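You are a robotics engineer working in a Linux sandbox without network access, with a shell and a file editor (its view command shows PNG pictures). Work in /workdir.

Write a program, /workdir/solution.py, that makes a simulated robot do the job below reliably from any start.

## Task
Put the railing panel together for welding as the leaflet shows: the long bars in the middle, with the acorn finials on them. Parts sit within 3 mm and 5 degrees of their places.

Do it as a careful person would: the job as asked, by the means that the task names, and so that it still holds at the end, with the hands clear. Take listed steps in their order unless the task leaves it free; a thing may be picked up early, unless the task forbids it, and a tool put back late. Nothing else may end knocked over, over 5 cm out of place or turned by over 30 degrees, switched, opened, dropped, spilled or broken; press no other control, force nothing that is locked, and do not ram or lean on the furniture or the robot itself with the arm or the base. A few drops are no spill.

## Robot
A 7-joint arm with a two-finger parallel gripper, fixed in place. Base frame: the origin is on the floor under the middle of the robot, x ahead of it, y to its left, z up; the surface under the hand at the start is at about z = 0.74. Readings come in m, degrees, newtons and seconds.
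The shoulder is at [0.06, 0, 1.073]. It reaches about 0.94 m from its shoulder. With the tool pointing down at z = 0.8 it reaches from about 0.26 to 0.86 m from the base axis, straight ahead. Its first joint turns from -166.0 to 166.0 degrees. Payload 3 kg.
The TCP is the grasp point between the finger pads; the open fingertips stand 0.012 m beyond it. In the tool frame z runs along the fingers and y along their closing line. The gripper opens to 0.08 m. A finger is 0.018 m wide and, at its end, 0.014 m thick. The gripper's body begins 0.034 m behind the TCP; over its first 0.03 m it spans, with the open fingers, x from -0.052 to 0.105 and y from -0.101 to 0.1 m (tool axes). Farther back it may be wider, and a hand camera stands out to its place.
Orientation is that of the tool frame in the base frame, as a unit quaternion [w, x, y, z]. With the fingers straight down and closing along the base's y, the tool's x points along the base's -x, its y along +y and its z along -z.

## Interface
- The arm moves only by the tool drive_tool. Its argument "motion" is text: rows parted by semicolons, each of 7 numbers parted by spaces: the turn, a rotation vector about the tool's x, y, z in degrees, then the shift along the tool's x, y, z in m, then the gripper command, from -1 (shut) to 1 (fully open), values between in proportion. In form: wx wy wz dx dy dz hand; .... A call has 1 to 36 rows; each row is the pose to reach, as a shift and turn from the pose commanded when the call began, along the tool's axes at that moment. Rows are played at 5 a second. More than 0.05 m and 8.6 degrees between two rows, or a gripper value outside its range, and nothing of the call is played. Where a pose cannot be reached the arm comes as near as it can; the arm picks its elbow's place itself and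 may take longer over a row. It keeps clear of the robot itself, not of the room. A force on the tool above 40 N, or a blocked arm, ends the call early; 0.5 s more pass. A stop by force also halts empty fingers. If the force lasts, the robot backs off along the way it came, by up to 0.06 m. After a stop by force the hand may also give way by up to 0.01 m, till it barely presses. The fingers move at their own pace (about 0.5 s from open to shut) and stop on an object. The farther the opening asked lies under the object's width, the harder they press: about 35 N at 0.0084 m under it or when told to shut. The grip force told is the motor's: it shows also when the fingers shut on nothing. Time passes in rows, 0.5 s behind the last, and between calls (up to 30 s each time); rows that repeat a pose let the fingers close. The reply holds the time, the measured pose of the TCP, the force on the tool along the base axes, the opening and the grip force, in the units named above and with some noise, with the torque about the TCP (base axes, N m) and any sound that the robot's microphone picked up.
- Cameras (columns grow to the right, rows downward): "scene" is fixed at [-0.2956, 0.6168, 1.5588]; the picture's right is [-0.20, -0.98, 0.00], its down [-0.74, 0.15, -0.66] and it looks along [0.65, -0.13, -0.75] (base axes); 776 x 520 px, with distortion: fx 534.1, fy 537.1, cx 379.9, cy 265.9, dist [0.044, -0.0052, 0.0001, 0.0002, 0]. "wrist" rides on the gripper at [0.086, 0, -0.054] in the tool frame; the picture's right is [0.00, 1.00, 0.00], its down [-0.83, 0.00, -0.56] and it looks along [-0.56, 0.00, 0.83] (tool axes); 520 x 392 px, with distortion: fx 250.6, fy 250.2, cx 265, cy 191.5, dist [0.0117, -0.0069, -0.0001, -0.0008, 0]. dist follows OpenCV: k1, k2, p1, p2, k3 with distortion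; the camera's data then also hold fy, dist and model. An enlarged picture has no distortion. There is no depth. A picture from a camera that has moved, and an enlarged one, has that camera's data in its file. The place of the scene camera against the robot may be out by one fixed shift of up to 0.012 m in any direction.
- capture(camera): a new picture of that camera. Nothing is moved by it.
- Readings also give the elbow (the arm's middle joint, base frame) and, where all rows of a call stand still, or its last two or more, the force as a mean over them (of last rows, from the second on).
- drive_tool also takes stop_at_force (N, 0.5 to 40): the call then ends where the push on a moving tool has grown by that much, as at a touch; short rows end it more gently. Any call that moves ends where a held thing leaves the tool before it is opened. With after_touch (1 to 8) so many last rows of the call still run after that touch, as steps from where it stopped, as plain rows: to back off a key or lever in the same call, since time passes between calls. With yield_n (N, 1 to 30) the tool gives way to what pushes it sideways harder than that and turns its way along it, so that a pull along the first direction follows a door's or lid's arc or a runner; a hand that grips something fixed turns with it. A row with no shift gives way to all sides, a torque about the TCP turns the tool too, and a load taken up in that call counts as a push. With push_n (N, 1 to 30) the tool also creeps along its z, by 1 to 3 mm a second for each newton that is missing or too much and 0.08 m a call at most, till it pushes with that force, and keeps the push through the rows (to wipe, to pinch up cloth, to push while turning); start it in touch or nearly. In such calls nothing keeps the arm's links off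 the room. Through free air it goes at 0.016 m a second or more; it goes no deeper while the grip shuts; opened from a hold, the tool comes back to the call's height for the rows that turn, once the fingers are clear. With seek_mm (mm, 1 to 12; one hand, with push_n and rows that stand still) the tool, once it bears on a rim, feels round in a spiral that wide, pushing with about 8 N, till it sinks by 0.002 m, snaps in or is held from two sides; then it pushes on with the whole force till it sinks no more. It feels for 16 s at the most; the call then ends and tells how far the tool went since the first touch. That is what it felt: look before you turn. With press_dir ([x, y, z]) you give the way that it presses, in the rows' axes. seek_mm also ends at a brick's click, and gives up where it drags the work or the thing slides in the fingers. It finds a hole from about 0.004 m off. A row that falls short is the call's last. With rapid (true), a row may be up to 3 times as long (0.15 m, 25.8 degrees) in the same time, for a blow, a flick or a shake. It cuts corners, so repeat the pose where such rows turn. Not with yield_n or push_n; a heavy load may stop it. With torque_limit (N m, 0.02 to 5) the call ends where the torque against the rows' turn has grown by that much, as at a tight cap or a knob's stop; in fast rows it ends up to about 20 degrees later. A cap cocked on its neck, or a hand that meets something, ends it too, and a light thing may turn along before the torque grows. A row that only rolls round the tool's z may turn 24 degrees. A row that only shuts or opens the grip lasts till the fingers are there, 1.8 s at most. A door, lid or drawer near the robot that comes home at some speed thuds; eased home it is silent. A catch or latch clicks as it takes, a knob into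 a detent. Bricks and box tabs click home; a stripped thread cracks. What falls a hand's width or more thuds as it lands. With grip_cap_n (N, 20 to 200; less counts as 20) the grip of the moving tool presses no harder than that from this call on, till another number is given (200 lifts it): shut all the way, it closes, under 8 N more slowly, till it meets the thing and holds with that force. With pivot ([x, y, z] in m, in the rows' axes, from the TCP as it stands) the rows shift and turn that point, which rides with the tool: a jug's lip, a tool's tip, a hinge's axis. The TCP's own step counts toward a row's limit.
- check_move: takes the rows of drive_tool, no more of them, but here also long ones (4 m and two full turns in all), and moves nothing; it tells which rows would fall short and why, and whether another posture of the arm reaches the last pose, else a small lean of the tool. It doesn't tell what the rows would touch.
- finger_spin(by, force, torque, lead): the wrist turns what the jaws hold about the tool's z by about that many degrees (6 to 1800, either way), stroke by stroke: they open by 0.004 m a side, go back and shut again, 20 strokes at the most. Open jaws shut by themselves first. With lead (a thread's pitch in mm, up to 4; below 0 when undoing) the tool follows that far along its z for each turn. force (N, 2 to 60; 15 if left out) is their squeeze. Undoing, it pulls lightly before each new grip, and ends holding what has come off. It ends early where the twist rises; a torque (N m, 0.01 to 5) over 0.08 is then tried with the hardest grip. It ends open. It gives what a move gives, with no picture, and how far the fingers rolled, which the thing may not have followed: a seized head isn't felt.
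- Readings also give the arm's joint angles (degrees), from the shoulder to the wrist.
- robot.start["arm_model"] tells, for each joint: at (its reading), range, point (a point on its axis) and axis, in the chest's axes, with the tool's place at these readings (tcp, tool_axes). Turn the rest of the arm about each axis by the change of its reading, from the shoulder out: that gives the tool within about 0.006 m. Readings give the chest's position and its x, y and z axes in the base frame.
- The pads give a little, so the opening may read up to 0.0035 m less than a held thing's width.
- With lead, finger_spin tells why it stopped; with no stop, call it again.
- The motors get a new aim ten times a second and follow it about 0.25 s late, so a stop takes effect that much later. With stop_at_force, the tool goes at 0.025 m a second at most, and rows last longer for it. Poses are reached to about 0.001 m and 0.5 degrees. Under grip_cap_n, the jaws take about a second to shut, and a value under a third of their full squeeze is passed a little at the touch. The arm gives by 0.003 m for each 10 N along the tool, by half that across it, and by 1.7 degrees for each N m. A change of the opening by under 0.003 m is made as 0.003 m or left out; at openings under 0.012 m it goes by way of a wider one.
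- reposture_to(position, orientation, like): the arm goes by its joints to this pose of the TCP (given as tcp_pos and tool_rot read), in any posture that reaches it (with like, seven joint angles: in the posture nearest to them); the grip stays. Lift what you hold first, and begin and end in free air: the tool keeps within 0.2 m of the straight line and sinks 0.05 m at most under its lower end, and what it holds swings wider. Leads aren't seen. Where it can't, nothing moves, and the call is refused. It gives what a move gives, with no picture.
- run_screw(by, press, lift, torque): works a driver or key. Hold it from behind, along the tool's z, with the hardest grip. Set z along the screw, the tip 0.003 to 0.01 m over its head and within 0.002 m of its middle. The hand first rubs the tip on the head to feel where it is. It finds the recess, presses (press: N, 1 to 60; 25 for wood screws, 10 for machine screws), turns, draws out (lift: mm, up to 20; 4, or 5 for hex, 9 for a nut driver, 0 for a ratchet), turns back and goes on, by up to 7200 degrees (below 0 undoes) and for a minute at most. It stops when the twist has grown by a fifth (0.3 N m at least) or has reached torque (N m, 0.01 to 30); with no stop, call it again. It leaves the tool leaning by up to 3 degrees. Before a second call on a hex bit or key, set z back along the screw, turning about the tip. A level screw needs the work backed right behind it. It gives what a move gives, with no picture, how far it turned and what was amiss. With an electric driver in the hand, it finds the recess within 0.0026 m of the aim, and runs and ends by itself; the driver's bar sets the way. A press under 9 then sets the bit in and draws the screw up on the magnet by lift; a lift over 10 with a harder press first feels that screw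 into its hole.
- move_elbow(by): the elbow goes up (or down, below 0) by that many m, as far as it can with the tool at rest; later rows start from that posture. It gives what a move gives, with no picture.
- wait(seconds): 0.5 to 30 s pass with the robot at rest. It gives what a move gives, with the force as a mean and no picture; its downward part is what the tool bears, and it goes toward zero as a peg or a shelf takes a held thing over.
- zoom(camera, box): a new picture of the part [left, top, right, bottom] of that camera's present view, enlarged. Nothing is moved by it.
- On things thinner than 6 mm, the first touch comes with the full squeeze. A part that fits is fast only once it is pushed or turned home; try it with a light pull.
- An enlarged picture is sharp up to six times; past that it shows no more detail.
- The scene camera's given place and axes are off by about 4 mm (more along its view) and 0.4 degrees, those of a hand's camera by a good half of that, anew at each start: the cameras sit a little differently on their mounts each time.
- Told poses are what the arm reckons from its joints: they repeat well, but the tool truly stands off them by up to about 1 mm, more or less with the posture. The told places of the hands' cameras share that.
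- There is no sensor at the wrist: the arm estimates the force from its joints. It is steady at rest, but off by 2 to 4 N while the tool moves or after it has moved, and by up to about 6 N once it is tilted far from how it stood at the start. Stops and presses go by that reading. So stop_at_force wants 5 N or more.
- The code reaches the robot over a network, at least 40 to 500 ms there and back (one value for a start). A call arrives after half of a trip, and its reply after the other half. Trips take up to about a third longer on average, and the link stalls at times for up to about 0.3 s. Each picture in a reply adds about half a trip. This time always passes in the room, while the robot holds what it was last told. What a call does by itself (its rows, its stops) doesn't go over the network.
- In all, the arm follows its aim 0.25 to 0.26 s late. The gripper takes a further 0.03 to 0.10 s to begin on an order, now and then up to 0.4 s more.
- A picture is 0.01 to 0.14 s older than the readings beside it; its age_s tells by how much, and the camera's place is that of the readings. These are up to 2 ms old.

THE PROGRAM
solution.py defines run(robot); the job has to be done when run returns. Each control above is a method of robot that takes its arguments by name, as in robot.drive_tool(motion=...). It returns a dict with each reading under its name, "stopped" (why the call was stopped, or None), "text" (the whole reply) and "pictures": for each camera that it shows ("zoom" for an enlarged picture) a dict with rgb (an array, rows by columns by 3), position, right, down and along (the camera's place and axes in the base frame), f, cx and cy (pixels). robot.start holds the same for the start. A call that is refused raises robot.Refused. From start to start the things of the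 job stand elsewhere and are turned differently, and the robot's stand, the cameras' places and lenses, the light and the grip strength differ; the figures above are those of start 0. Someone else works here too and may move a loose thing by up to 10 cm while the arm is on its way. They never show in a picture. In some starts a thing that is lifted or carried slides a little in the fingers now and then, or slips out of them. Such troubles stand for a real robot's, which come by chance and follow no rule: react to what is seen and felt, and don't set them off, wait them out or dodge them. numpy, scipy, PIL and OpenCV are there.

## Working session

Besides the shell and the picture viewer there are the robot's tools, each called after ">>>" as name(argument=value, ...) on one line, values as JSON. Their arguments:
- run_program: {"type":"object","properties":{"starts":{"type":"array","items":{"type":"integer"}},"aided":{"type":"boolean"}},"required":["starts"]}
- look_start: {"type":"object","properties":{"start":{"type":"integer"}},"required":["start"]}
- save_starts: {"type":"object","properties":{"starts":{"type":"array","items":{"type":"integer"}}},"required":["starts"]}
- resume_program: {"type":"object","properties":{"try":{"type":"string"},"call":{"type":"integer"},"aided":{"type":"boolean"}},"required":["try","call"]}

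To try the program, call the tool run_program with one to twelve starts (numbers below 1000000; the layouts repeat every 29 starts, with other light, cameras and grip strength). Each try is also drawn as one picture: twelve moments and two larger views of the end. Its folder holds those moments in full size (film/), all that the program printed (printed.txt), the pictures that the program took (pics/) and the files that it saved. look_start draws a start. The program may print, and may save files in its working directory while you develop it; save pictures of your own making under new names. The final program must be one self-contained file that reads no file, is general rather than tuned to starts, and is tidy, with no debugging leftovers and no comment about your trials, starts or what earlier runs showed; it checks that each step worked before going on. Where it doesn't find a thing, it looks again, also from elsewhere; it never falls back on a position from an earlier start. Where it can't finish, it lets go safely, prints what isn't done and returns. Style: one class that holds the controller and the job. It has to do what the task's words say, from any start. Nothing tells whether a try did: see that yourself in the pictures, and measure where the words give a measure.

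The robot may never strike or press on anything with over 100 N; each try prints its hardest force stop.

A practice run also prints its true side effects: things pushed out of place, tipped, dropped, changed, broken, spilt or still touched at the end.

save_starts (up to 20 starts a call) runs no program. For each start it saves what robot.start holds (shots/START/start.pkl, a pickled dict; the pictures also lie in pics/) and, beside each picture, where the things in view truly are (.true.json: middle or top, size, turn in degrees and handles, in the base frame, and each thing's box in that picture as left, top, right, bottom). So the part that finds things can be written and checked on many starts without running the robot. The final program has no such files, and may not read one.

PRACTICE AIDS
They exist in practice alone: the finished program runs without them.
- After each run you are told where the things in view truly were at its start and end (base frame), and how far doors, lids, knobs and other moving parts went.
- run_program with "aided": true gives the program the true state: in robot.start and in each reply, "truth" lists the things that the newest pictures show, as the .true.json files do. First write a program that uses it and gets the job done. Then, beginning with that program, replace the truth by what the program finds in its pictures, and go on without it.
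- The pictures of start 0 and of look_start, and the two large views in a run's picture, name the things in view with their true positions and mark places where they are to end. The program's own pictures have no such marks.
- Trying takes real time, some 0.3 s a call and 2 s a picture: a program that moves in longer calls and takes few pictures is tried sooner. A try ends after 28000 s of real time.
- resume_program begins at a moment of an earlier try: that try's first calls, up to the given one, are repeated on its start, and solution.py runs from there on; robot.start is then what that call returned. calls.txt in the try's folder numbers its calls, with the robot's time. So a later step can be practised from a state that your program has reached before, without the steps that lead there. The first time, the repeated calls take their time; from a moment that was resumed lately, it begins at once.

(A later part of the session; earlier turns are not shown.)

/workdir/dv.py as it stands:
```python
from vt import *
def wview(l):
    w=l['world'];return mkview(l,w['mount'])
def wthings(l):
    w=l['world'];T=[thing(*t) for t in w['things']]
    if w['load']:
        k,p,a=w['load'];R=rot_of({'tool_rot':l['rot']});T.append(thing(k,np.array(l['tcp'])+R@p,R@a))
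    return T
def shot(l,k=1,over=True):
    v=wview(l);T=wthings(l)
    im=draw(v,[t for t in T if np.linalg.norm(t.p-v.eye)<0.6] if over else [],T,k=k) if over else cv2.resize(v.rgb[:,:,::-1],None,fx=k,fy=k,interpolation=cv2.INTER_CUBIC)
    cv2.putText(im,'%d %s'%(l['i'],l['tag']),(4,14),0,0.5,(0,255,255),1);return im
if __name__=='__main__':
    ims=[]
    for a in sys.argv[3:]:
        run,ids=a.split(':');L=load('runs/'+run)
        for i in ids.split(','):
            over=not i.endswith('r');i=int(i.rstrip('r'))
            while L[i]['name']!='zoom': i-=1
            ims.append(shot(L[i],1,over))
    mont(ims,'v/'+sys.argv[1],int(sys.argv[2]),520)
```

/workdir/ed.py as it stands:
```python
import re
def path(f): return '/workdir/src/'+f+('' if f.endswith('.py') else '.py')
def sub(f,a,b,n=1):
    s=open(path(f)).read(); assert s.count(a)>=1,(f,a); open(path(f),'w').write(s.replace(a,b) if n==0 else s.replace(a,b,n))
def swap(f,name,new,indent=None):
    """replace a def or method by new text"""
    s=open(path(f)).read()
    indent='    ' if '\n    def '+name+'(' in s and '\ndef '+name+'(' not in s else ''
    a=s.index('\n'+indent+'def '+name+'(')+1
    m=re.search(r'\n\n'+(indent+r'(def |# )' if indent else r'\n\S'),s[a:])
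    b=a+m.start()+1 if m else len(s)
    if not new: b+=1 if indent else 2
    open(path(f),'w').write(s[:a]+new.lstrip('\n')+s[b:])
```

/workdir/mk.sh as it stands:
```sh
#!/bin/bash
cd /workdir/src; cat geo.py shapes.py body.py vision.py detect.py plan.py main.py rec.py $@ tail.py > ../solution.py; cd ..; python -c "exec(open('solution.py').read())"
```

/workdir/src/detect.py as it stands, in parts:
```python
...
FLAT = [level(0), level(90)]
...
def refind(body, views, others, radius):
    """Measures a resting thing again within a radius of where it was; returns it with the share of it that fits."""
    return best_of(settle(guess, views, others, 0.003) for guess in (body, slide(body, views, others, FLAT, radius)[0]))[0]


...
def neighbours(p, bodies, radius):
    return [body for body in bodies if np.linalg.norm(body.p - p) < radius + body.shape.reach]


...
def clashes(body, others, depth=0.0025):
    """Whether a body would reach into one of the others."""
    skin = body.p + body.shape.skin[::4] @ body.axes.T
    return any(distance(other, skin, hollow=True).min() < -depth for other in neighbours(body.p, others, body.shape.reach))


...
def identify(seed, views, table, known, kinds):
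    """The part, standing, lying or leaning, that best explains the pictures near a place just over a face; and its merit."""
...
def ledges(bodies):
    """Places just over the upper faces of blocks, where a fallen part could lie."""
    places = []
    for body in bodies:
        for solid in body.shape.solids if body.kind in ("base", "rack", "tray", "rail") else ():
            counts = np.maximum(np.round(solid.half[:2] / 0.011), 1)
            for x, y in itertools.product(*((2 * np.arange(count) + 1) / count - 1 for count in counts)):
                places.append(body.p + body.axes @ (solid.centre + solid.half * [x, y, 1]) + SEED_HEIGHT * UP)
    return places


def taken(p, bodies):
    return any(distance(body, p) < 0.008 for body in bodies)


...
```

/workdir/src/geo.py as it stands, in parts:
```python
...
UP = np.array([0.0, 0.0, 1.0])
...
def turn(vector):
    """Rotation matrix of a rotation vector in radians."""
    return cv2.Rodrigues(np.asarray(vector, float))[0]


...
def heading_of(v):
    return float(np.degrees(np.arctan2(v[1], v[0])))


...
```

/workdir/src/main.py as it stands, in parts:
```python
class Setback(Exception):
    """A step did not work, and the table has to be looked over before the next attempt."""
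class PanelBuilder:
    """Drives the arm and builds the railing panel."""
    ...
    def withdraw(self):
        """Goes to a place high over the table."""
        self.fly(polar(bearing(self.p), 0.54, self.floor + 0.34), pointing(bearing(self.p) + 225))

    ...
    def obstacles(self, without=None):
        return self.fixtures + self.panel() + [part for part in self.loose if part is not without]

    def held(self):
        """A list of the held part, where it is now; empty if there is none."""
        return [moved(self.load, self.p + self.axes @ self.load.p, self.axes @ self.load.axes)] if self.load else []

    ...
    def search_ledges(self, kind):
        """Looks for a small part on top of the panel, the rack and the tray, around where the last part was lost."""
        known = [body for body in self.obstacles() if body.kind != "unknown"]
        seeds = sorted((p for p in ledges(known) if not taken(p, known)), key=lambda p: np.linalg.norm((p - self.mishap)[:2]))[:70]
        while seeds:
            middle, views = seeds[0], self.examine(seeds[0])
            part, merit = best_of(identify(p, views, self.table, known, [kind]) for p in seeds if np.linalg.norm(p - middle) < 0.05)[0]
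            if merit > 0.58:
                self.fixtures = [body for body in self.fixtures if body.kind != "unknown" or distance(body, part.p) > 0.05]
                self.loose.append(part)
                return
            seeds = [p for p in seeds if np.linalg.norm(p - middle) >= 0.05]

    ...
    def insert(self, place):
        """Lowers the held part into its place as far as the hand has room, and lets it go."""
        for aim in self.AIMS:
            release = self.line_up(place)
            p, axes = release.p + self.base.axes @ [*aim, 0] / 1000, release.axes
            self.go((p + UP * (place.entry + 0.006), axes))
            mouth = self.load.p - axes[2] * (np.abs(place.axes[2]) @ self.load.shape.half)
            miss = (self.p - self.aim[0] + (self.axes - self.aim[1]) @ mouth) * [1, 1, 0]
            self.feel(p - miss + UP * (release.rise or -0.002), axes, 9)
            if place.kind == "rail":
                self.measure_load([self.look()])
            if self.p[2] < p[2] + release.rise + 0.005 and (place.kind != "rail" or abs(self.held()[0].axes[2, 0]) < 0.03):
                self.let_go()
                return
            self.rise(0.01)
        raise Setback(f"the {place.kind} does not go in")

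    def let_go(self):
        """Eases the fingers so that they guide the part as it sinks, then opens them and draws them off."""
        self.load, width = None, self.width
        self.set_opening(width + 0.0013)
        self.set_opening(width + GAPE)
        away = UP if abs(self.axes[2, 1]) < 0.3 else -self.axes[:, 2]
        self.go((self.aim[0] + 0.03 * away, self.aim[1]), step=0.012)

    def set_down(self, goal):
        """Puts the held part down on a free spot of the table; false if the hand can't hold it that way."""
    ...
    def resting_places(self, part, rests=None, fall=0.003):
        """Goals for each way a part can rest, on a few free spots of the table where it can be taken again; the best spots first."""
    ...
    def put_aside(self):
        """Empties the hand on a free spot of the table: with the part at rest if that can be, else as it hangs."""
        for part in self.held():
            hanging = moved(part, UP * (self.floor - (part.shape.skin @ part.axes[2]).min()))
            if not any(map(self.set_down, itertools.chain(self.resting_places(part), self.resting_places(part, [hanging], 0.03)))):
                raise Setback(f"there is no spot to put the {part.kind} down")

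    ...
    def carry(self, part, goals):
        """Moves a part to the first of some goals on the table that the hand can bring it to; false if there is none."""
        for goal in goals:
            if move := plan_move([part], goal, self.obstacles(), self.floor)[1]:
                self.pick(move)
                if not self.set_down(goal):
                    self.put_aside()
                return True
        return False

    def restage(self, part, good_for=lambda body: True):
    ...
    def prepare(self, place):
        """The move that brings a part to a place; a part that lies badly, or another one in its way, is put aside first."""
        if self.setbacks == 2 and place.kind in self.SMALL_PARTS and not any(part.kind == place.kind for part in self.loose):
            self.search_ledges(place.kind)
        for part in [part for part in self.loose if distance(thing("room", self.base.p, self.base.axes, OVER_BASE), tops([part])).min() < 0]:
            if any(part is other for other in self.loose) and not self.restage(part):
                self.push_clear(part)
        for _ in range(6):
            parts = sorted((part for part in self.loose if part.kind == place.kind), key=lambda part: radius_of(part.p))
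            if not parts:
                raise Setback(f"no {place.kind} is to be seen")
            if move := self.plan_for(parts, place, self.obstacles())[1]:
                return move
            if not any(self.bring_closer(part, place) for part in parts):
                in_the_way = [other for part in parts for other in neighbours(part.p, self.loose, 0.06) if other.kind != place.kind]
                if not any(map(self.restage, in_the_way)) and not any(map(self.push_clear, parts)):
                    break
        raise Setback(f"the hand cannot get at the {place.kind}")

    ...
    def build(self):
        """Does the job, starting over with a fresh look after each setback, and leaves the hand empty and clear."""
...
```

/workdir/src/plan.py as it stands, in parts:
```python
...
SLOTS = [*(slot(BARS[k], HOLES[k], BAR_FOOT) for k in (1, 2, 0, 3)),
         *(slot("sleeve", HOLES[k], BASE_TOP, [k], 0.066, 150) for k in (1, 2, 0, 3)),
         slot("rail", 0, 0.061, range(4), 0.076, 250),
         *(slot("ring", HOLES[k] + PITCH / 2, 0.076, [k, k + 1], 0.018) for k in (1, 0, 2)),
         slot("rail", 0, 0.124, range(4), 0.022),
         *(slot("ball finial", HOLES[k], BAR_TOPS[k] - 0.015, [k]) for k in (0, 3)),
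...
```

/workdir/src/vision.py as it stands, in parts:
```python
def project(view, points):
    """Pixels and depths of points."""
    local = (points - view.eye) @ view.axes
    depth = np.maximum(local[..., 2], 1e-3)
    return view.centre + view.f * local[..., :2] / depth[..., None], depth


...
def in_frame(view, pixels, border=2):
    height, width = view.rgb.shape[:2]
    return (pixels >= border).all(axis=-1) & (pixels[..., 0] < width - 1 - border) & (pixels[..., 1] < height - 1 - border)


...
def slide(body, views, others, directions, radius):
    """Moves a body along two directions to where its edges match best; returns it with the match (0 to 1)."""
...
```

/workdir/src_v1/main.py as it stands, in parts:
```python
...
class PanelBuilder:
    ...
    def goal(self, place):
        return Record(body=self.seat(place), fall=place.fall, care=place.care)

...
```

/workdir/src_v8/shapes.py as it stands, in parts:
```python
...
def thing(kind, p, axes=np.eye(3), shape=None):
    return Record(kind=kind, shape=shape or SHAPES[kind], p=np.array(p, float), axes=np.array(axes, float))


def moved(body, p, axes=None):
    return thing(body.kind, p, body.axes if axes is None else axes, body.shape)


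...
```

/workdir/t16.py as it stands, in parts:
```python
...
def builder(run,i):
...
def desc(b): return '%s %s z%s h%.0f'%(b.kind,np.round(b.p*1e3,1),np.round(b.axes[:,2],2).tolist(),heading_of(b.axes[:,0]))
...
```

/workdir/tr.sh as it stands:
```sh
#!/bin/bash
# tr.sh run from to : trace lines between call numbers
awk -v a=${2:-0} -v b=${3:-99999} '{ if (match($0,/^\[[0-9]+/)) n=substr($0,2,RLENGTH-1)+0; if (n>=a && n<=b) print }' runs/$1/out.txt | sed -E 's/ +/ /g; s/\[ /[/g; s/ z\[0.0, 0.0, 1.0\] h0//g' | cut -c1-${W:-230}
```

```bash
cd /workdir && python dv.py a.png 3 027_start10:262,264,271,273,295,297; W=200 ./tr.sh 027_start9 265 330; W=200 ./tr.sh 027_start8 520 600
```

```text
[265 555s] load [-1.5 -1.1 -2.2] [-0.2 -19.3 -0. ] True 0.68
Setback: the hand has no room to set the sleeve in.
[266 563s] set down sleeve [475.1 145.8 752.3] z[0.0, 0.0, 1.0] h109
[266 563s] set down sleeve [475.1 145.8 752.3] z[-0.33, 0.94, 0.0] h109
[266 563s] set down sleeve [475.1 145.8 752.3] z[0.33, -0.94, 0.0] h-71
[266 563s] set down sleeve [475.1 145.8 752.3] z[-0.9, 0.43, 0.0] h154
[266 563s] set down sleeve [475.1 145.8 752.3] z[0.43, 0.9, 0.0] h64
[266 563s] set down sleeve [475.1 145.8 752.3] z[-0.43, -0.9, 0.0] h-116
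[266 563s] set down sleeve [475.1 145.8 752.3] z[0.9, -0.43, 0.0] h-26
[266 563s] set down sleeve [475.1 145.8 752.3] z[0.94, 0.33, 0.0] h19
[266 563s] set down sleeve [475.1 145.8 752.3] z[-0.94, -0.33, 0.0] h-161
[266 563s] set down sleeve [614.6 393.4 752.3] z[0.0, 0.0, 1.0] h125
[266 563s] set down sleeve [614.6 393.4 752.3] z[-0.58, 0.82, 0.0] h125
[266 563s] set down sleeve [614.6 393.4 752.3] z[0.58, -0.82, 0.0] h-55
[266 563s] set down sleeve [614.6 393.4 752.3] z[-0.99, 0.17, 0.0] h170
[266 563s] set down sleeve [614.6 393.4 752.3] z[0.17, 0.99, 0.0] h80
[266 563s] set down sleeve [614.6 393.4 752.3] z[-0.17, -0.99, 0.0] h-100
[266 563s] set down sleeve [614.6 393.4 752.3] z[0.99, -0.17, 0.0] h-10
[266 563s] set down sleeve [614.6 393.4 752.3] z[0.82, 0.58, 0.0] h35
[266 563s] set down sleeve [614.6 393.4 752.3] z[-0.82, -0.58, 0.0] h-145
[266 563s] set down sleeve [467.2 384.4 752.3] z[0.0, 0.0, 1.0] h133
[266 563s] set down sleeve [467.2 384.4 752.3] z[-0.69, 0.73, 0.0] h133
[266 563s] set down sleeve [467.2 384.4 752.3] z[0.69, -0.73, 0.0] h-47
[266 563s] set down sleeve [467.2 384.4 752.3] z[-1.0, 0.03, 0.0] h178
[266 563s] set down sleeve [467.2 384.4 752.3] z[0.03, 1.0, 0.0] h88
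[266 563s] set down sleeve [467.2 384.4 752.3] z[-0.03, -1.0, 0.0] h-92
[266 563s] set down sleeve [467.2 384.4 752.3] z[1.0, -0.03, 0.0] h-2
[266 563s] set down sleeve [467.2 384.4 752.3] z[0.73, 0.69, 0.0] h43
[266 563s] set down sleeve [467.2 384.4 752.3] z[-0.73, -0.69, 0.0] h-137
[266 563s] set down sleeve [600. 148.2 752.3] z[0.0, 0.0, 1.0] h105
[266 563s] set down sleeve [600. 148.2 752.3] z[-0.26, 0.96, 0.0] h105
[266 563s] set down sleeve [600. 148.2 752.3] z[0.26, -0.96, 0.0] h-75
[266 563s] set down sleeve [600. 148.2 752.3] z[-0.87, 0.49, 0.0] h150
[266 563s] set down sleeve [600. 148.2 752.3] z[0.49, 0.87, 0.0] h60
[266 563s] set down sleeve [600. 148.2 752.3] z[-0.49, -0.87, 0.0] h-120
[266 563s] set down sleeve [600. 148.2 752.3] z[0.87, -0.49, 0.0] h-30
[266 563s] set down sleeve [600. 148.2 752.3] z[0.96, 0.26, 0.0] h15
[266 563s] set down sleeve [600. 148.2 752.3] z[-0.96, -0.26, 0.0] h-165
[266 563s] set down sleeve [475.1 145.8 755.4] z[-0.12, -0.31, 0.94] h-111
[269 578s] load [0.1 0.9 -0.1] [0.1 1.1 0. ] True 0.66
[272 584s] feel True [0.1 -0.2 0.4] [-0.1, -0.3, 5.1]
[292 624s] survey cpu 73 missing {} ['leaflet', 'tray', 'rack'] base [494.8 -130.3 740.4] z[0.0, 0.0, 1.0] h20
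 rail 596 -320; rail 455 -413; ring 681 -398; ring 429 -291; acorn 562 64; ball 550 295; acorn 692 112; ball 747 163; ring 664 -638; sleev 475 146
[292 624s] ===== sleeve 0.099
[292 624s] pick sleeve [475.1 145.8 755.4] z[-0.12, -0.31, 0.94] h-111 att [249.1 25.7 -0.2] grip [-2.1 0. 6.1] rel [139.7 45. -0. ] 0.003 0.022
[298 645s] feel True [0.3 0.1 -0.5] [-0.8, -0.4, 3.7]
[300 648s] gripped 0.0241 [0.72, 0.73, 0.56, 0.48]
[304 653s] base [0.6 0.3 -1. ] 0.09 tips [0.1 0.7 0. ] [0.75, 0.77]
[307 656s] load [1.1 0.3 3.7] [0. 18.4 0. ] True 0.8
Setback: the hand has no room to set the sleeve in.
[308 664s] set down sleeve [475.1 145.9 752.3] z[0.0, 0.0, 1.0] h109
[311 676s] load [0.5 -0.4 -0.1] [-0.1 0.1 -0. ] True 0.79
[314 683s] feel False [0.5 0.6 0.5] [0.1, -0.4, 2.9]
[523 1007s] misfit ring 0.62 [0.69, 0.7] [-1.8 0.2 0.3] [0. 0. 0.3]
[523 1007s] ===== ring 0.066
Setback: no ring is to be seen.
[543 1050s] study [663. 279. 754.8] ['ring [660.4 278. 749.8]'] [0.66]
[543 1050s] survey cpu 154 missing {} ['leaflet', 'tray', 'rack'] base [623.4 329.3 740.1] z[0.0, 0.0, 1.0] h54
 rail 783 92; ball 561 468; acorn 585 541; ball 462 722; acorn 438 415; ring(toppled) 660 278
[543 1050s] ===== ring 0.066
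[543 1050s] pick ring [660.4 278. 749.8] att [135. 57. -0.] grip [-3. 0. 13.] rel [54.3 -33. -0. ] 0.012 0
[550 1081s] feel True [0.4 0.1 -0.3] [-1.8, -0.2, 2.5]
[552 1084s] gripped 0.0481 [0.7, 0.71, 0.75, 0.75]
[552 1084s] set down ring [439.2 527.9 763.8] z[0.58, 0.81, 0.0] h54
[556 1098s] load [-0.4 0.1 0.8] [0.1 -0.4 0. ] True 0.77
[559 1104s] feel True [0.1 -0. 0.9] [0.0, -1.4, 2.2]
[562 1108s] pick ring [439.2 527.9 763.8] z[0.58, 0.81, 0.0] h54 att [-35.7 0. 0. ] grip [13. 21. 0.] rel [234.4 15. 0. ] 0.003 0.006
[567 1117s] feel True [0.1 -0.2 0.6] [-0.1, -0.2, 0.5]
[569 1120s] gripped 0.0199 [0.96, 0.96, 0.83, 0.83]
[573 1126s] load [-0.1 0.7 -0.3] [-0. 0.2 0. ] True 0.85
[573 1126s] base [0. 0.3 -0.9] 0.01 tips [0. 0. 0.] [0.8, 0.72, 0.0]
[573 1126s] release [234.4 14.8 0. ] 0.003 0.006
[575 1134s] feel True [-0.1 0.3 0.3] [-0.5, -1.4, -1.0]
[582 1146s] misfit ring 0.27 [0.7, 0.71] [0.5 0.6 0.3] [0. 0. 0.6]
[582 1146s] ===== rail 0.0
[582 1146s] pick rail [783.2 92.3 747.3] z[0.0, 0.0, 1.0] h54 att [234.1 0. -0. ] grip [0. 0. 7.2] rel [234.4 0. -0. ] 0.003 0.008
[588 1158s] feel True [-0.1 0.1 0.2] [-0.7, 0.0, -1.0]
[590 1161s] gripped 0.0299 [0.88, 0.88, 0.92, 0.92]
[592 1164s] load [0.8 0. -0.7] [0.6 -0. -0.1] True 0.78
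[592 1164s] base [0.2 -0.2 0.5] 0.00 tips [-0.6 0.7 0. ] [0.93, 0.04, 0.74, 0.87, 0.8]
[594 1169s] load [-1.4 0.2 1.1] [-0.2 -0.7 0.2] True 0.76
[594 1169s] release [234.5 0.7 -0.4] 0.003 0.0079
[596 1174s] feel True [0.4 0.4 0.3] [-1.1, -0.2, -2.6]
[597 1174s] load [0.4 -0.2 -0.5] [0.1 -0.5 0.1] True 0.78
```

View /workdir/v/a.png

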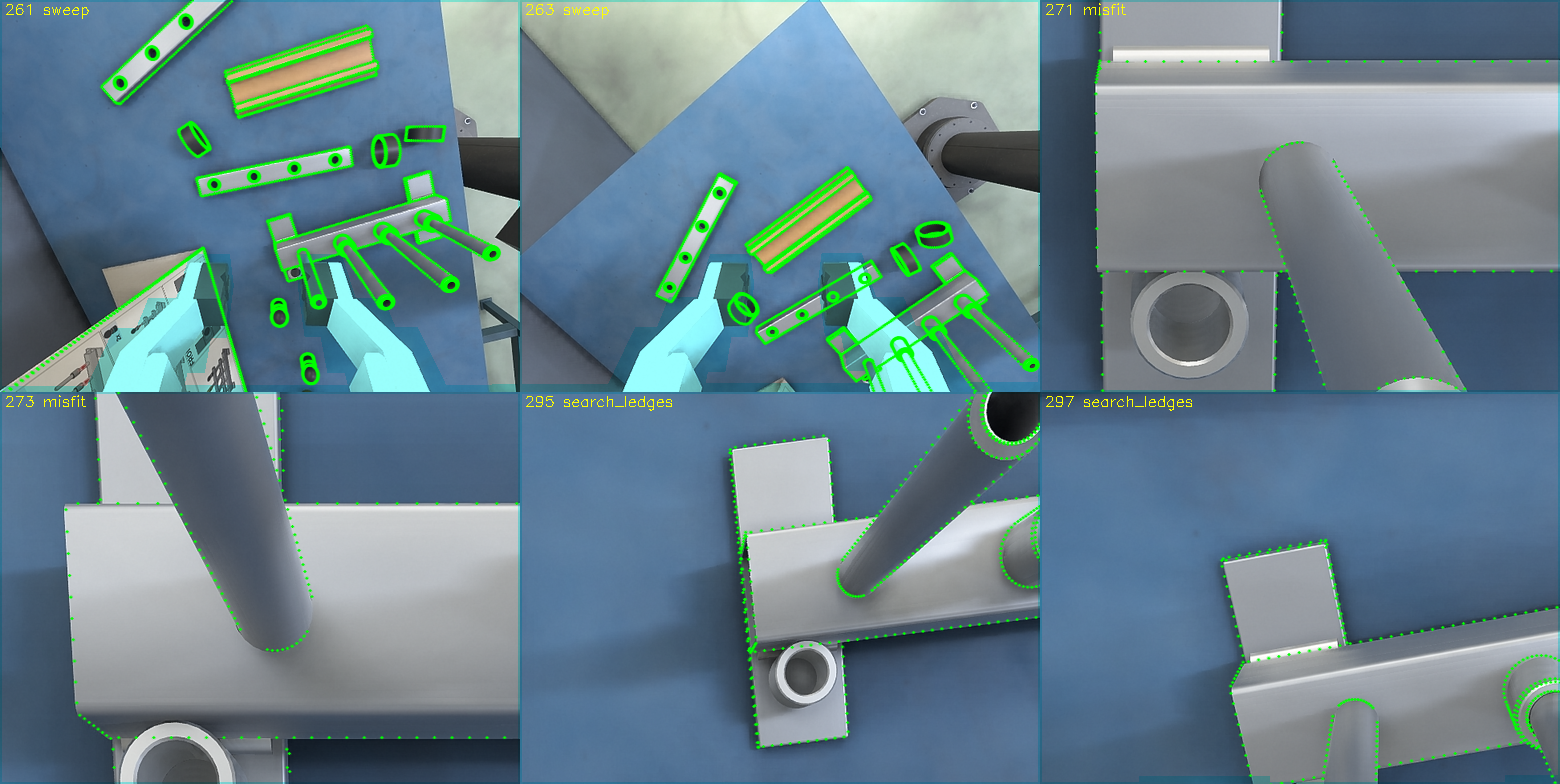

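```bash
cd /workdir && cat > t77.py <<'E'
from t16 import *
np.set_printoptions(precision=2,suppress=True,linewidth=220)
B=builder('027_start10',295);L=B.L
known=[b for b in B.obstacles() if b.kind!='unknown']
true=np.array([.514,.436,.7585])
seeds=[p for p in ledges(known) if not taken(p,known)]
near=sorted(seeds,key=lambda p:np.linalg.norm(p-true))[:5];print(np.array(near)*1e3)
Z=[l['i'] for l in L if l['name']=='zoom' and l['tag']=='search_ledges'];print(Z)
for a,b in zip(Z[::2],Z[1::2]):
    V=[wview(L[a]),wview(L[b])]
    px=[project(v,true)[0].round() for v in V]
    if not any(in_frame(v,p) for v,p in zip(V,px)): continue
    part,m=identify(near[0],V,B.table,known,['sleeve'])
    s=thing('sleeve',true);oth=neighbours(true,known,.15)
    f,sh=refind(s,V,oth,.004)
    print(a,b,px,desc(part),round(m,2),'| true',desc(f),round(sh,2),slide(f,V,oth,FLAT,.0005)[1],clashes(f,oth))
print(np.array(L[255]['tcp']))
E
python t77.py
```

```text
[[495.86 439.92 761.13]
 [509.56 454.49 761.13]
 [536.73 427.91 791.13]
 [507.23 396.52 791.13]
 [551.3  414.22 791.13]]
[293, 295, 297, 299, 301, 303, 305, 307, 309, 311, 313, 315, 317, 319, 321, 323, 325, 327, 329, 331, 333, 335, 337, 339, 341, 343, 345, 347, 349, 351, 353, 355, 357, 359, 361, 363, 365, 367]
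293 295 [array([307., 269.]), array([284., 281.])] sleeve [510.4 435.9 758.6] z[0.0, 0.0, 1.0] h0 0.46 | true sleeve [514.  437.2 758.5] z[0.0, 0.0, 1.0] h0 0.63 0.8083674287373924 False
301 303 [array([291., 148.]), array([290., 145.])] sleeve [510.7 443.6 758.6] z[0.88, 0.48, 0.0] h29 0.44 | true sleeve [514.2 437.2 758.5] z[0.0, 0.0, 1.0] h0 0.61 0.8583895117236996 False
305 307 [array([155., 289.]), array([132., 300.])] sleeve [514.3 437.1 759.1] z[0.01, -0.01, 1.0] h-0 0.63 | true sleeve [514.3 437.2 758.5] z[0.0, 0.0, 1.0] h0 0.59 0.8394834377728527 False
309 311 [array([  6., 311.]), array([-14., 323.])] sleeve [510.3 436.7 758.6] z[0.0, 0.0, 1.0] h0 0.42 | true sleeve [514.2 437.4 758.5] z[0.0, 0.0, 1.0] h0 0.49 0.7223454285071585 False
[0.54 0.41 0.94]
```

```bash
cd /workdir && python - <<'E'
from ed import *
sub('detect','solid.half[:2] / 0.011','solid.half[:2] / 0.008')
sub('main','self.mishap)[:2]))[:70]','self.mishap)[:2]))[:150]')
sub('main','if self.setbacks == 2 and place.kind','if self.setbacks in (2, 5) and place.kind')
sub('main','''                self.let_go()
                self.loose.append(goal.body)
''','''                self.let_go()
''')
sub('main','''                if not self.set_down(goal):
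                    self.put_aside()
                return True
''','''                if not self.set_down(goal):
                    raise Setback(f"the {part.kind} has turned in the fingers")
                self.loose.append(goal.body)
                return True
''')
E
cat src/exp7.py; cat src/drops.py; sed -n '/def put_aside/,/def push_clear/p' src/main.py
```

```text
def job(robot):
    B=PanelBuilder(robot);b=8
    B.opening=0.05
    for r,pitch,off in [(.5,-15,0),(.5,-28,0),(.44,-15,0),(.44,-24,0),(.38,0,0),(.32,0,0),(.38,-15,0),(.47,-15,25),(.47,-15,-25),(.47,-15,50),(.47,-15,-50),(.47,-26,15),(.47,-26,-15),(.47,-26,30),(.47,-26,-30),(.47,-26,50),(.47,-26,-50),(.40,-15,30),(.40,-15,-60),(.56,-26,20),(.56,-26,-35),(.58,45,180),(.66,45,180),(.66,45,160)]:
        B.fly(polar(b,0.58,1.05),pointing(b+270,20))
        axes=pointing(b+180+off,pitch);p=polar(b,r,.79)
        try:
            B.fly(p+.22*UP,axes);B.go((p+.075*UP,axes),step=.025);e1=(B.p-p-.075*UP)*1e3;B.go((p+.03*UP,axes),step=.02)
            f=B.feel(p,axes,9);l=robot.last;a=posture(p,axes)
            note(r,pitch,off,f,'err',e1,(B.p-p)*1e3,'%.1f'%turn_between(B.axes,axes),np.array(l['ft_force']),np.array(l['joint angles']).round(),'elb',((B.elbow-a.elbow)*1e3).round(),'model bend %.0f tw %.0f'%(a.bend,a.twist))
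            B.rise(.035)
        except Setback as e: note(r,pitch,off,e,robot.last['text'][:100],robot.last['joint angles'])
    B.fly(polar(b,0.58,1.05),pointing(b+270,20));note(B.joints)


def job(robot):
    """dev: opens the gripper at random moments of a carry"""
    rng=np.random.default_rng(int(abs(robot.start['tcp_pos'][0]*1e4+robot.start['tcp_pos'][1]*1e7+robot.start['pictures']['wrist']['f']*1e3))+SEED)
    B=PanelBuilder(robot);inner=robot._r
    st=Record(rows=0,at=None,load=False,done={})
    class Wrap:
        def __getattr__(s,n): return getattr(inner,n)
        def drive_tool(s,motion,**k):
            rows=[r.split() for r in motion.split(';')]
            if B.load and not st.load:
                kind=B.load.kind;st.rows=0;st.at=None
                if st.done.get(kind,0)<1 and rng.random()<DROP.get(kind,0): st.at=int(rng.integers(3,24))
            st.load=bool(B.load)
            if B.load and st.at is not None and 'stop_at_force' not in k:
                if st.rows+len(rows)>st.at:
                    j=st.at-st.rows;kind=B.load.kind;st.done[kind]=st.done.get(kind,0)+1;st.at=None
                    rows=(rows+[list(rows[-1]) for _ in range(3)])[:min(j+3,36)]
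                    for r in rows[j:]: r[6]='%.3f'%min((B.width+0.008)/0.04-1,1)
                    inner.drive_tool(motion='; '.join(' '.join(r) for r in rows))
                    r=inner.drive_tool(motion='0 0 0 0 0 0 %s'%rows[-1][6]);r['stopped']='the held thing left the tool'
                    note('DROP',kind,robot.tag,np.array(r['tcp_pos'])*1e3);return r
                st.rows+=len(rows)
            return inner.drive_tool(motion=motion,**k)
    robot._r=Wrap()
    B.build()
SEED=0
DROP={'long bar':.15,'short bar':.15,'sleeve':.25,'rail':.3,'ring':.3,'ball finial':.35,'acorn finial':.35}
    def put_aside(self):
        """Empties the hand on a free spot of the table: with the part at rest if that can be, else as it hangs."""
        for part in self.held():
            hanging = moved(part, UP * (self.floor - (part.shape.skin @ part.axes[2]).min()))
            if not any(map(self.set_down, itertools.chain(self.resting_places(part), self.resting_places(part, [hanging], 0.03)))):
                raise Setback(f"there is no spot to put the {part.kind} down")

    def push_clear(self, part):
```

```bash
cd /workdir && python - <<'E'
from ed import *
sub('main','''                self.let_go()
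                return True
        self.fixtures''','''                self.let_go()
                self.loose.append(goal.body)
                return True
        self.fixtures''')
sub('main','''                    raise Setback(f"the {part.kind} has turned in the fingers")
                self.loose.append(goal.body)
''','''                    raise Setback(f"the {part.kind} has turned in the fingers")
''')
swap('main','put_aside','''
    def put_aside(self):
        """Empties the hand on a free spot of the table: with the part at rest if that can be, else as it hangs.

        Until it has been seen again, the part only counts as something to keep away from."""
        for part in self.held():
            hanging = moved(part, UP * (self.floor - (part.shape.skin @ part.axes[2]).min()))
            if not any(map(self.set_down, self.resting_places(part) + self.resting_places(part, [hanging], 0.03))):
                raise Setback(f"there is no spot to put the {part.kind} down")
            self.fixtures.append(self.loose.pop())
''')
E
./mk.sh; sed -n 250,260p runs/027_start10/calls.txt
```

```text
250 447.5 s drive_tool
251 448.5 s drive_tool
252 449.9 s drive_tool
253 456.6 s drive_tool
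254 459.9 s drive_tool
255 461.6 s drive_tool
256 462.6 s drive_tool
257 464.0 s drive_tool
258 470.8 s drive_tool
259 470.9 s zoom
260 474.0 s drive_tool
```

>>> resume_program(try="027_start10", call=257, aided=true)

```text
start 10: the program ran to its end; ended at 464 s after 0 calls; force stops 0; side effects: none; picture: runs/028_start10/film.png
truly, at the start (base frame, m): railing base middle [0.455, 0.326, 0.758], turned -133.0 degrees; short round bar middle [0.092, 0.665, 0.82], turned -45.0 degrees; spacer sleeve middle [0.002, 0.567, 0.752], turned -87.0 degrees; ball finial middle [0.497, 0.523, 0.763], turned 146.0 degrees; long round bar middle [0.198, 0.771, 0.834], turned -45.0 degrees; spacer sleeve middle [0.168, 0.54, 0.752], turned 146.0 degrees; acorn finial middle [0.344, 0.677, 0.764], turned -151.0 degrees; long round bar middle [0.127, 0.7, 0.834], turned -45.0 degrees; spacer sleeve middle [0.217, 0.513, 0.752], turned -102.0 degrees; acorn finial middle [0.238, 0.701, 0.764], turned -70.0 degrees; short round bar middle [0.162, 0.735, 0.82], turned -45.0 degrees; spacer sleeve middle [0.103, 0.563, 0.752], turned -151.0 degrees; ball finial middle [0.386, 0.602, 0.763], turned 71.0 degrees; drilled rail middle [0.627, 0.306, 0.747], turned 40.0 degrees; drilled rail middle [0.855, 0.209, 0.747], turned 67.0 degrees; tube ring middle [0.457, 0.144, 0.764], turned 28.0 degrees
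truly, at the end (base frame, m): railing base middle [0.455, 0.326, 0.758], turned -133.0 degrees; short round bar middle [0.387, 0.254, 0.824], turned -43.0 degrees; spacer sleeve middle [0.433, 0.301, 0.788], turned -42.0 degrees; ball finial middle [0.497, 0.523, 0.763], turned 146.0 degrees; long round bar middle [0.478, 0.35, 0.838], turned -43.0 degrees; spacer sleeve middle [0.387, 0.254, 0.788], turned -152.0 degrees; acorn finial middle [0.344, 0.677, 0.764], turned -151.0 degrees; long round bar middle [0.433, 0.302, 0.838], turned -43.0 degrees; spacer sleeve middle [0.477, 0.35, 0.788], turned -157.0 degrees; acorn finial middle [0.238, 0.701, 0.764], turned -70.0 degrees; short round bar middle [0.523, 0.398, 0.824], turned -43.0 degrees; spacer sleeve middle [0.514, 0.436, 0.758], turned 22.0 degrees; ball finial middle [0.386, 0.602, 0.763], turned 71.0 degrees; drilled rail middle [0.627, 0.306, 0.747], turned 40.0 degrees; drilled rail middle [0.855, 0.209, 0.747], turned 67.0 degrees; tube ring middle [0.457, 0.144, 0.764], turned 28.0 degrees
KeyError: 'wrist'
```

```bash
cd /workdir; cat src/exp4.py src/exp5.py src/exp6.py | cut -c1-220
```

```text
def job(robot):
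    """dev: gets a rail on its edge, then lays it flat"""
    B=PanelBuilder(robot);B.survey();tipped=0
    for n in range(7):
        try:
            rails=[p for p in B.loose if p.kind=='rail']
            if edge:=[p for p in rails if abs(p.axes[2,2])<0.5]:
                r=B.restage(edge[0]);tipped+=1
                print('The tip',r,[round(p.axes[2,2],2) for p in B.loose if p.kind=='rail'])
                if tipped>2: break
                continue
            for part,goal in ((p,g) for p in rails for g in B.resting_places(p) if abs(g.body.axes[:,0]@level(bearing(g.body.p)))<0.1):
                if move:=plan_move([part],goal,B.obstacles(),B.floor)[1]: break
            B.unwind();B.pick(move)
            p,axes=move.release.p,move.release.axes
            B.fly(p+0.15*UP,axes)
            out=level(bearing(p));roll=(60,70,65)[n%3]
            axes=max((axes@turn([np.radians(s*roll),0,0]) for s in (1,-1)),key=lambda a:a[:,2]@out)
            p=np.append(p[:2],B.floor+least_height(axes,0.08)+0.01)+0.03*out
            up=rise_needed(p,axes,(0.03,0.08),0.01,tops(B.obstacles()),B.floor);note('rise',up)
            B.go((p+0.12*UP,axes),(p+max(up,0)*UP,axes));B.load=None;B.set_opening(0.08)
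            B.go((B.aim[0]-0.04*axes[:,2],axes));B.rise(0.1);B.survey()
        except Setback as e:
            note('setback',e);B.attempt(B.clear_hand,B.survey)


def job(robot):
    """dev: hooks rails"""
    G=globals();B=PanelBuilder(robot);B.survey()
    G['drags']=lambda *a:[];G['shoves']=lambda *a:[];plan0=G['plan_push'];last=[]
    G['plan_push']=lambda *a:(last.append(plan0(*a)),last[-1])[1]
    for n in range(2):
        try:
            part=max((p for p in B.loose if p.kind=='rail'),key=lambda p:radius_of(p.p))
            if not B.push_clear(part): break
            p,axes=slid(part,part.p,part.axes,last[-1].shift,last[-1].yaw)
            now=min((q for q in B.loose if q.kind=='rail'),key=lambda q:np.linalg.norm(q.p-p))
            print('The hook',last[-1].shift*1e3,last[-1].yaw,'error',(now.p-p)*1e3,round(wrap(heading_of(now.axes[:,0])-heading_of(axes[:,0]),180),1))
        except Setback as e:
            note('setback',e);B.attempt(B.clear_hand,B.survey)

def least_stretch(p,axes):
    z=axes[:,2];d=p-WRIST_TO_TCP*z-SHOULDER;a=d@z
    return np.hypot(a,np.linalg.norm(d-a*z)-WRIST_OFFSET)
def job(robot):
    B=PanelBuilder(robot);b=8
    B.opening=0.05
    B.fly(polar(b,0.6,1.0),pointing(b+270,20))
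    for side,sign in ((0,1),(180,-1)):
      B.fly(polar(b,0.6,1.0),pointing(b+side+360*(side==0),0))
      for pitch,off,st in [(45,0,.705),(45,0,.712),(45,0,.716),(45,0,.7185),(35,0,.716),(52,0,.716),(45,15,.712),(45,15,.716),(45,30,.712),(45,-15,.716),(45,-30,.712),(35,-45,.712)]:
        axes=pointing(b+side+off,sign*pitch);r=.95
        while least_stretch(polar(b,r,.84),axes)>st: r-=.0005
        p=polar(b,r,.84)
        try:
            B.fly(p+.075*UP-.05*level(b),axes);B.go((p+.075*UP,axes));B.go((p+.03*UP,axes),step=.02)
            f=B.feel(p,axes,9);l=robot.last
            note(side,pitch,off,st,'r %.3f'%r,f,'err',(B.p-p)*1e3,'%.1f'%turn_between(B.axes,axes),l['ft_force'],l['joint angles'],'elb',(B.elbow-posture(p,axes).elbow)*1e3)
            B.rise(.035)
        except Setback as e: note(side,pitch,off,st,e,robot.last['text'][:200])
        B.fly(polar(b,0.7,.95),pointing(b+side,sign*20))
```

```bash
cd /workdir && cat > src/exp8.py <<'E'


def job(robot):
    """dev: goes on from a resumed moment"""
    robot.start={**robot.start,'pictures':robot.capture(camera='wrist')['pictures']}
    B=PanelBuilder(robot);B.placed=SLOTS[:PLACED];B.setbacks=1
    B.base=thing('base',BASE[:2]+[.74],turn(UP*np.radians(BASE[2])))
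    B.mount=np.array(MOUNT)
    stop=SLOTS[PLACED+1];inst=B.install
    def install(p):
        if p is stop: raise KeyboardInterrupt
        inst(p)
    B.install=install
    try: B.build()
    except KeyboardInterrupt: B.withdraw()
E
python - <<'E'
from t16 import *
B=builder('027_start10',295)
open('src/exp8.py','a').write('PLACED=%d;BASE=%s;MOUNT=%s\n'%(len(B.placed),[float(B.base.p[0]),float(B.base.p[1]),heading_of(B.base.axes[:,0])],B.mount.tolist()))
E
tail -1 src/exp8.py; ./mk.sh exp8.py
```

```text
PLACED=7;BASE=[0.4555257751551242, 0.32688312482333703, 46.78510061426665];MOUNT=[-0.00018353311721634055, 6.427501712740101e-05, -0.0005445239998426332, -0.00047850675750654736, 0.0008798887503038668, 0.0013447304800348785]
```

>>> resume_program(try="027_start10", call=257, aided=true)

```text
start 10: the program ran to its end; ended at 764 s after 125 calls; force stops 0; side effects: none; picture: runs/029_start10/film.png
truly, at the start (base frame, m): railing base middle [0.455, 0.326, 0.758], turned -133.0 degrees; short round bar middle [0.092, 0.665, 0.82], turned -45.0 degrees; spacer sleeve middle [0.002, 0.567, 0.752], turned -87.0 degrees; ball finial middle [0.497, 0.523, 0.763], turned 146.0 degrees; long round bar middle [0.198, 0.771, 0.834], turned -45.0 degrees; spacer sleeve middle [0.168, 0.54, 0.752], turned 146.0 degrees; acorn finial middle [0.344, 0.677, 0.764], turned -151.0 degrees; long round bar middle [0.127, 0.7, 0.834], turned -45.0 degrees; spacer sleeve middle [0.217, 0.513, 0.752], turned -102.0 degrees; acorn finial middle [0.238, 0.701, 0.764], turned -70.0 degrees; short round bar middle [0.162, 0.735, 0.82], turned -45.0 degrees; spacer sleeve middle [0.103, 0.563, 0.752], turned -151.0 degrees; ball finial middle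 [0.386, 0.602, 0.763], turned 71.0 degrees; drilled rail middle [0.627, 0.306, 0.747], turned 40.0 degrees; drilled rail middle [0.855, 0.209, 0.747], turned 67.0 degrees; tube ring middle [0.457, 0.144, 0.764], turned 28.0 degrees
truly, at the end (base frame, m): railing base middle [0.455, 0.326, 0.758], turned -133.0 degrees; short round bar middle [0.387, 0.254, 0.824], turned -43.0 degrees; spacer sleeve middle [0.433, 0.301, 0.788], turned -42.0 degrees; ball finial middle [0.497, 0.523, 0.763], turned 146.0 degrees; long round bar middle [0.478, 0.35, 0.838], turned -43.0 degrees; spacer sleeve middle [0.387, 0.254, 0.788], turned -152.0 degrees; acorn finial middle [0.344, 0.677, 0.764], turned -151.0 degrees; long round bar middle [0.433, 0.302, 0.838], turned -43.0 degrees; spacer sleeve middle [0.477, 0.35, 0.788], turned -157.0 degrees; acorn finial middle [0.238, 0.701, 0.764], turned -70.0 degrees; short round bar middle [0.523, 0.398, 0.824], turned -43.0 degrees; spacer sleeve middle [0.523, 0.398, 0.788], turned -36.0 degrees; ball finial middle [0.386, 0.602, 0.763], turned 71.0 degrees; drilled rail middle [0.627, 0.306, 0.747], turned 40.0 degrees; drilled rail middle [0.855, 0.209, 0.747], turned 67.0 degrees; tube ring middle [0.457, 0.144, 0.764], turned 28.0 degrees
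Setback: no sleeve is to be seen.
```

```bash
cd /workdir && cat mk.sh && ./mk.sh && wc -l src/*.py solution.py
```

```text
#!/bin/bash
cd /workdir/src; cat geo.py shapes.py body.py vision.py detect.py plan.py main.py rec.py $@ tail.py > ../solution.py; cd ..; python -c "exec(open('solution.py').read())"
    50 src/body.py
     3 src/cam14.py
   336 src/detect.py
    29 src/drops.py
    53 src/exp1.py
    51 src/exp1b.py
    21 src/exp2.py
    41 src/exp3.py
    26 src/exp4.py
    16 src/exp5.py
    21 src/exp6.py
    14 src/exp7.py
    16 src/exp8.py
   105 src/geo.py
   680 src/main.py
   309 src/plan.py
    22 src/rec.py
   140 src/shapes.py
    60 src/tail.py
   246 src/vision.py
  1948 solution.py
  4187 total
```

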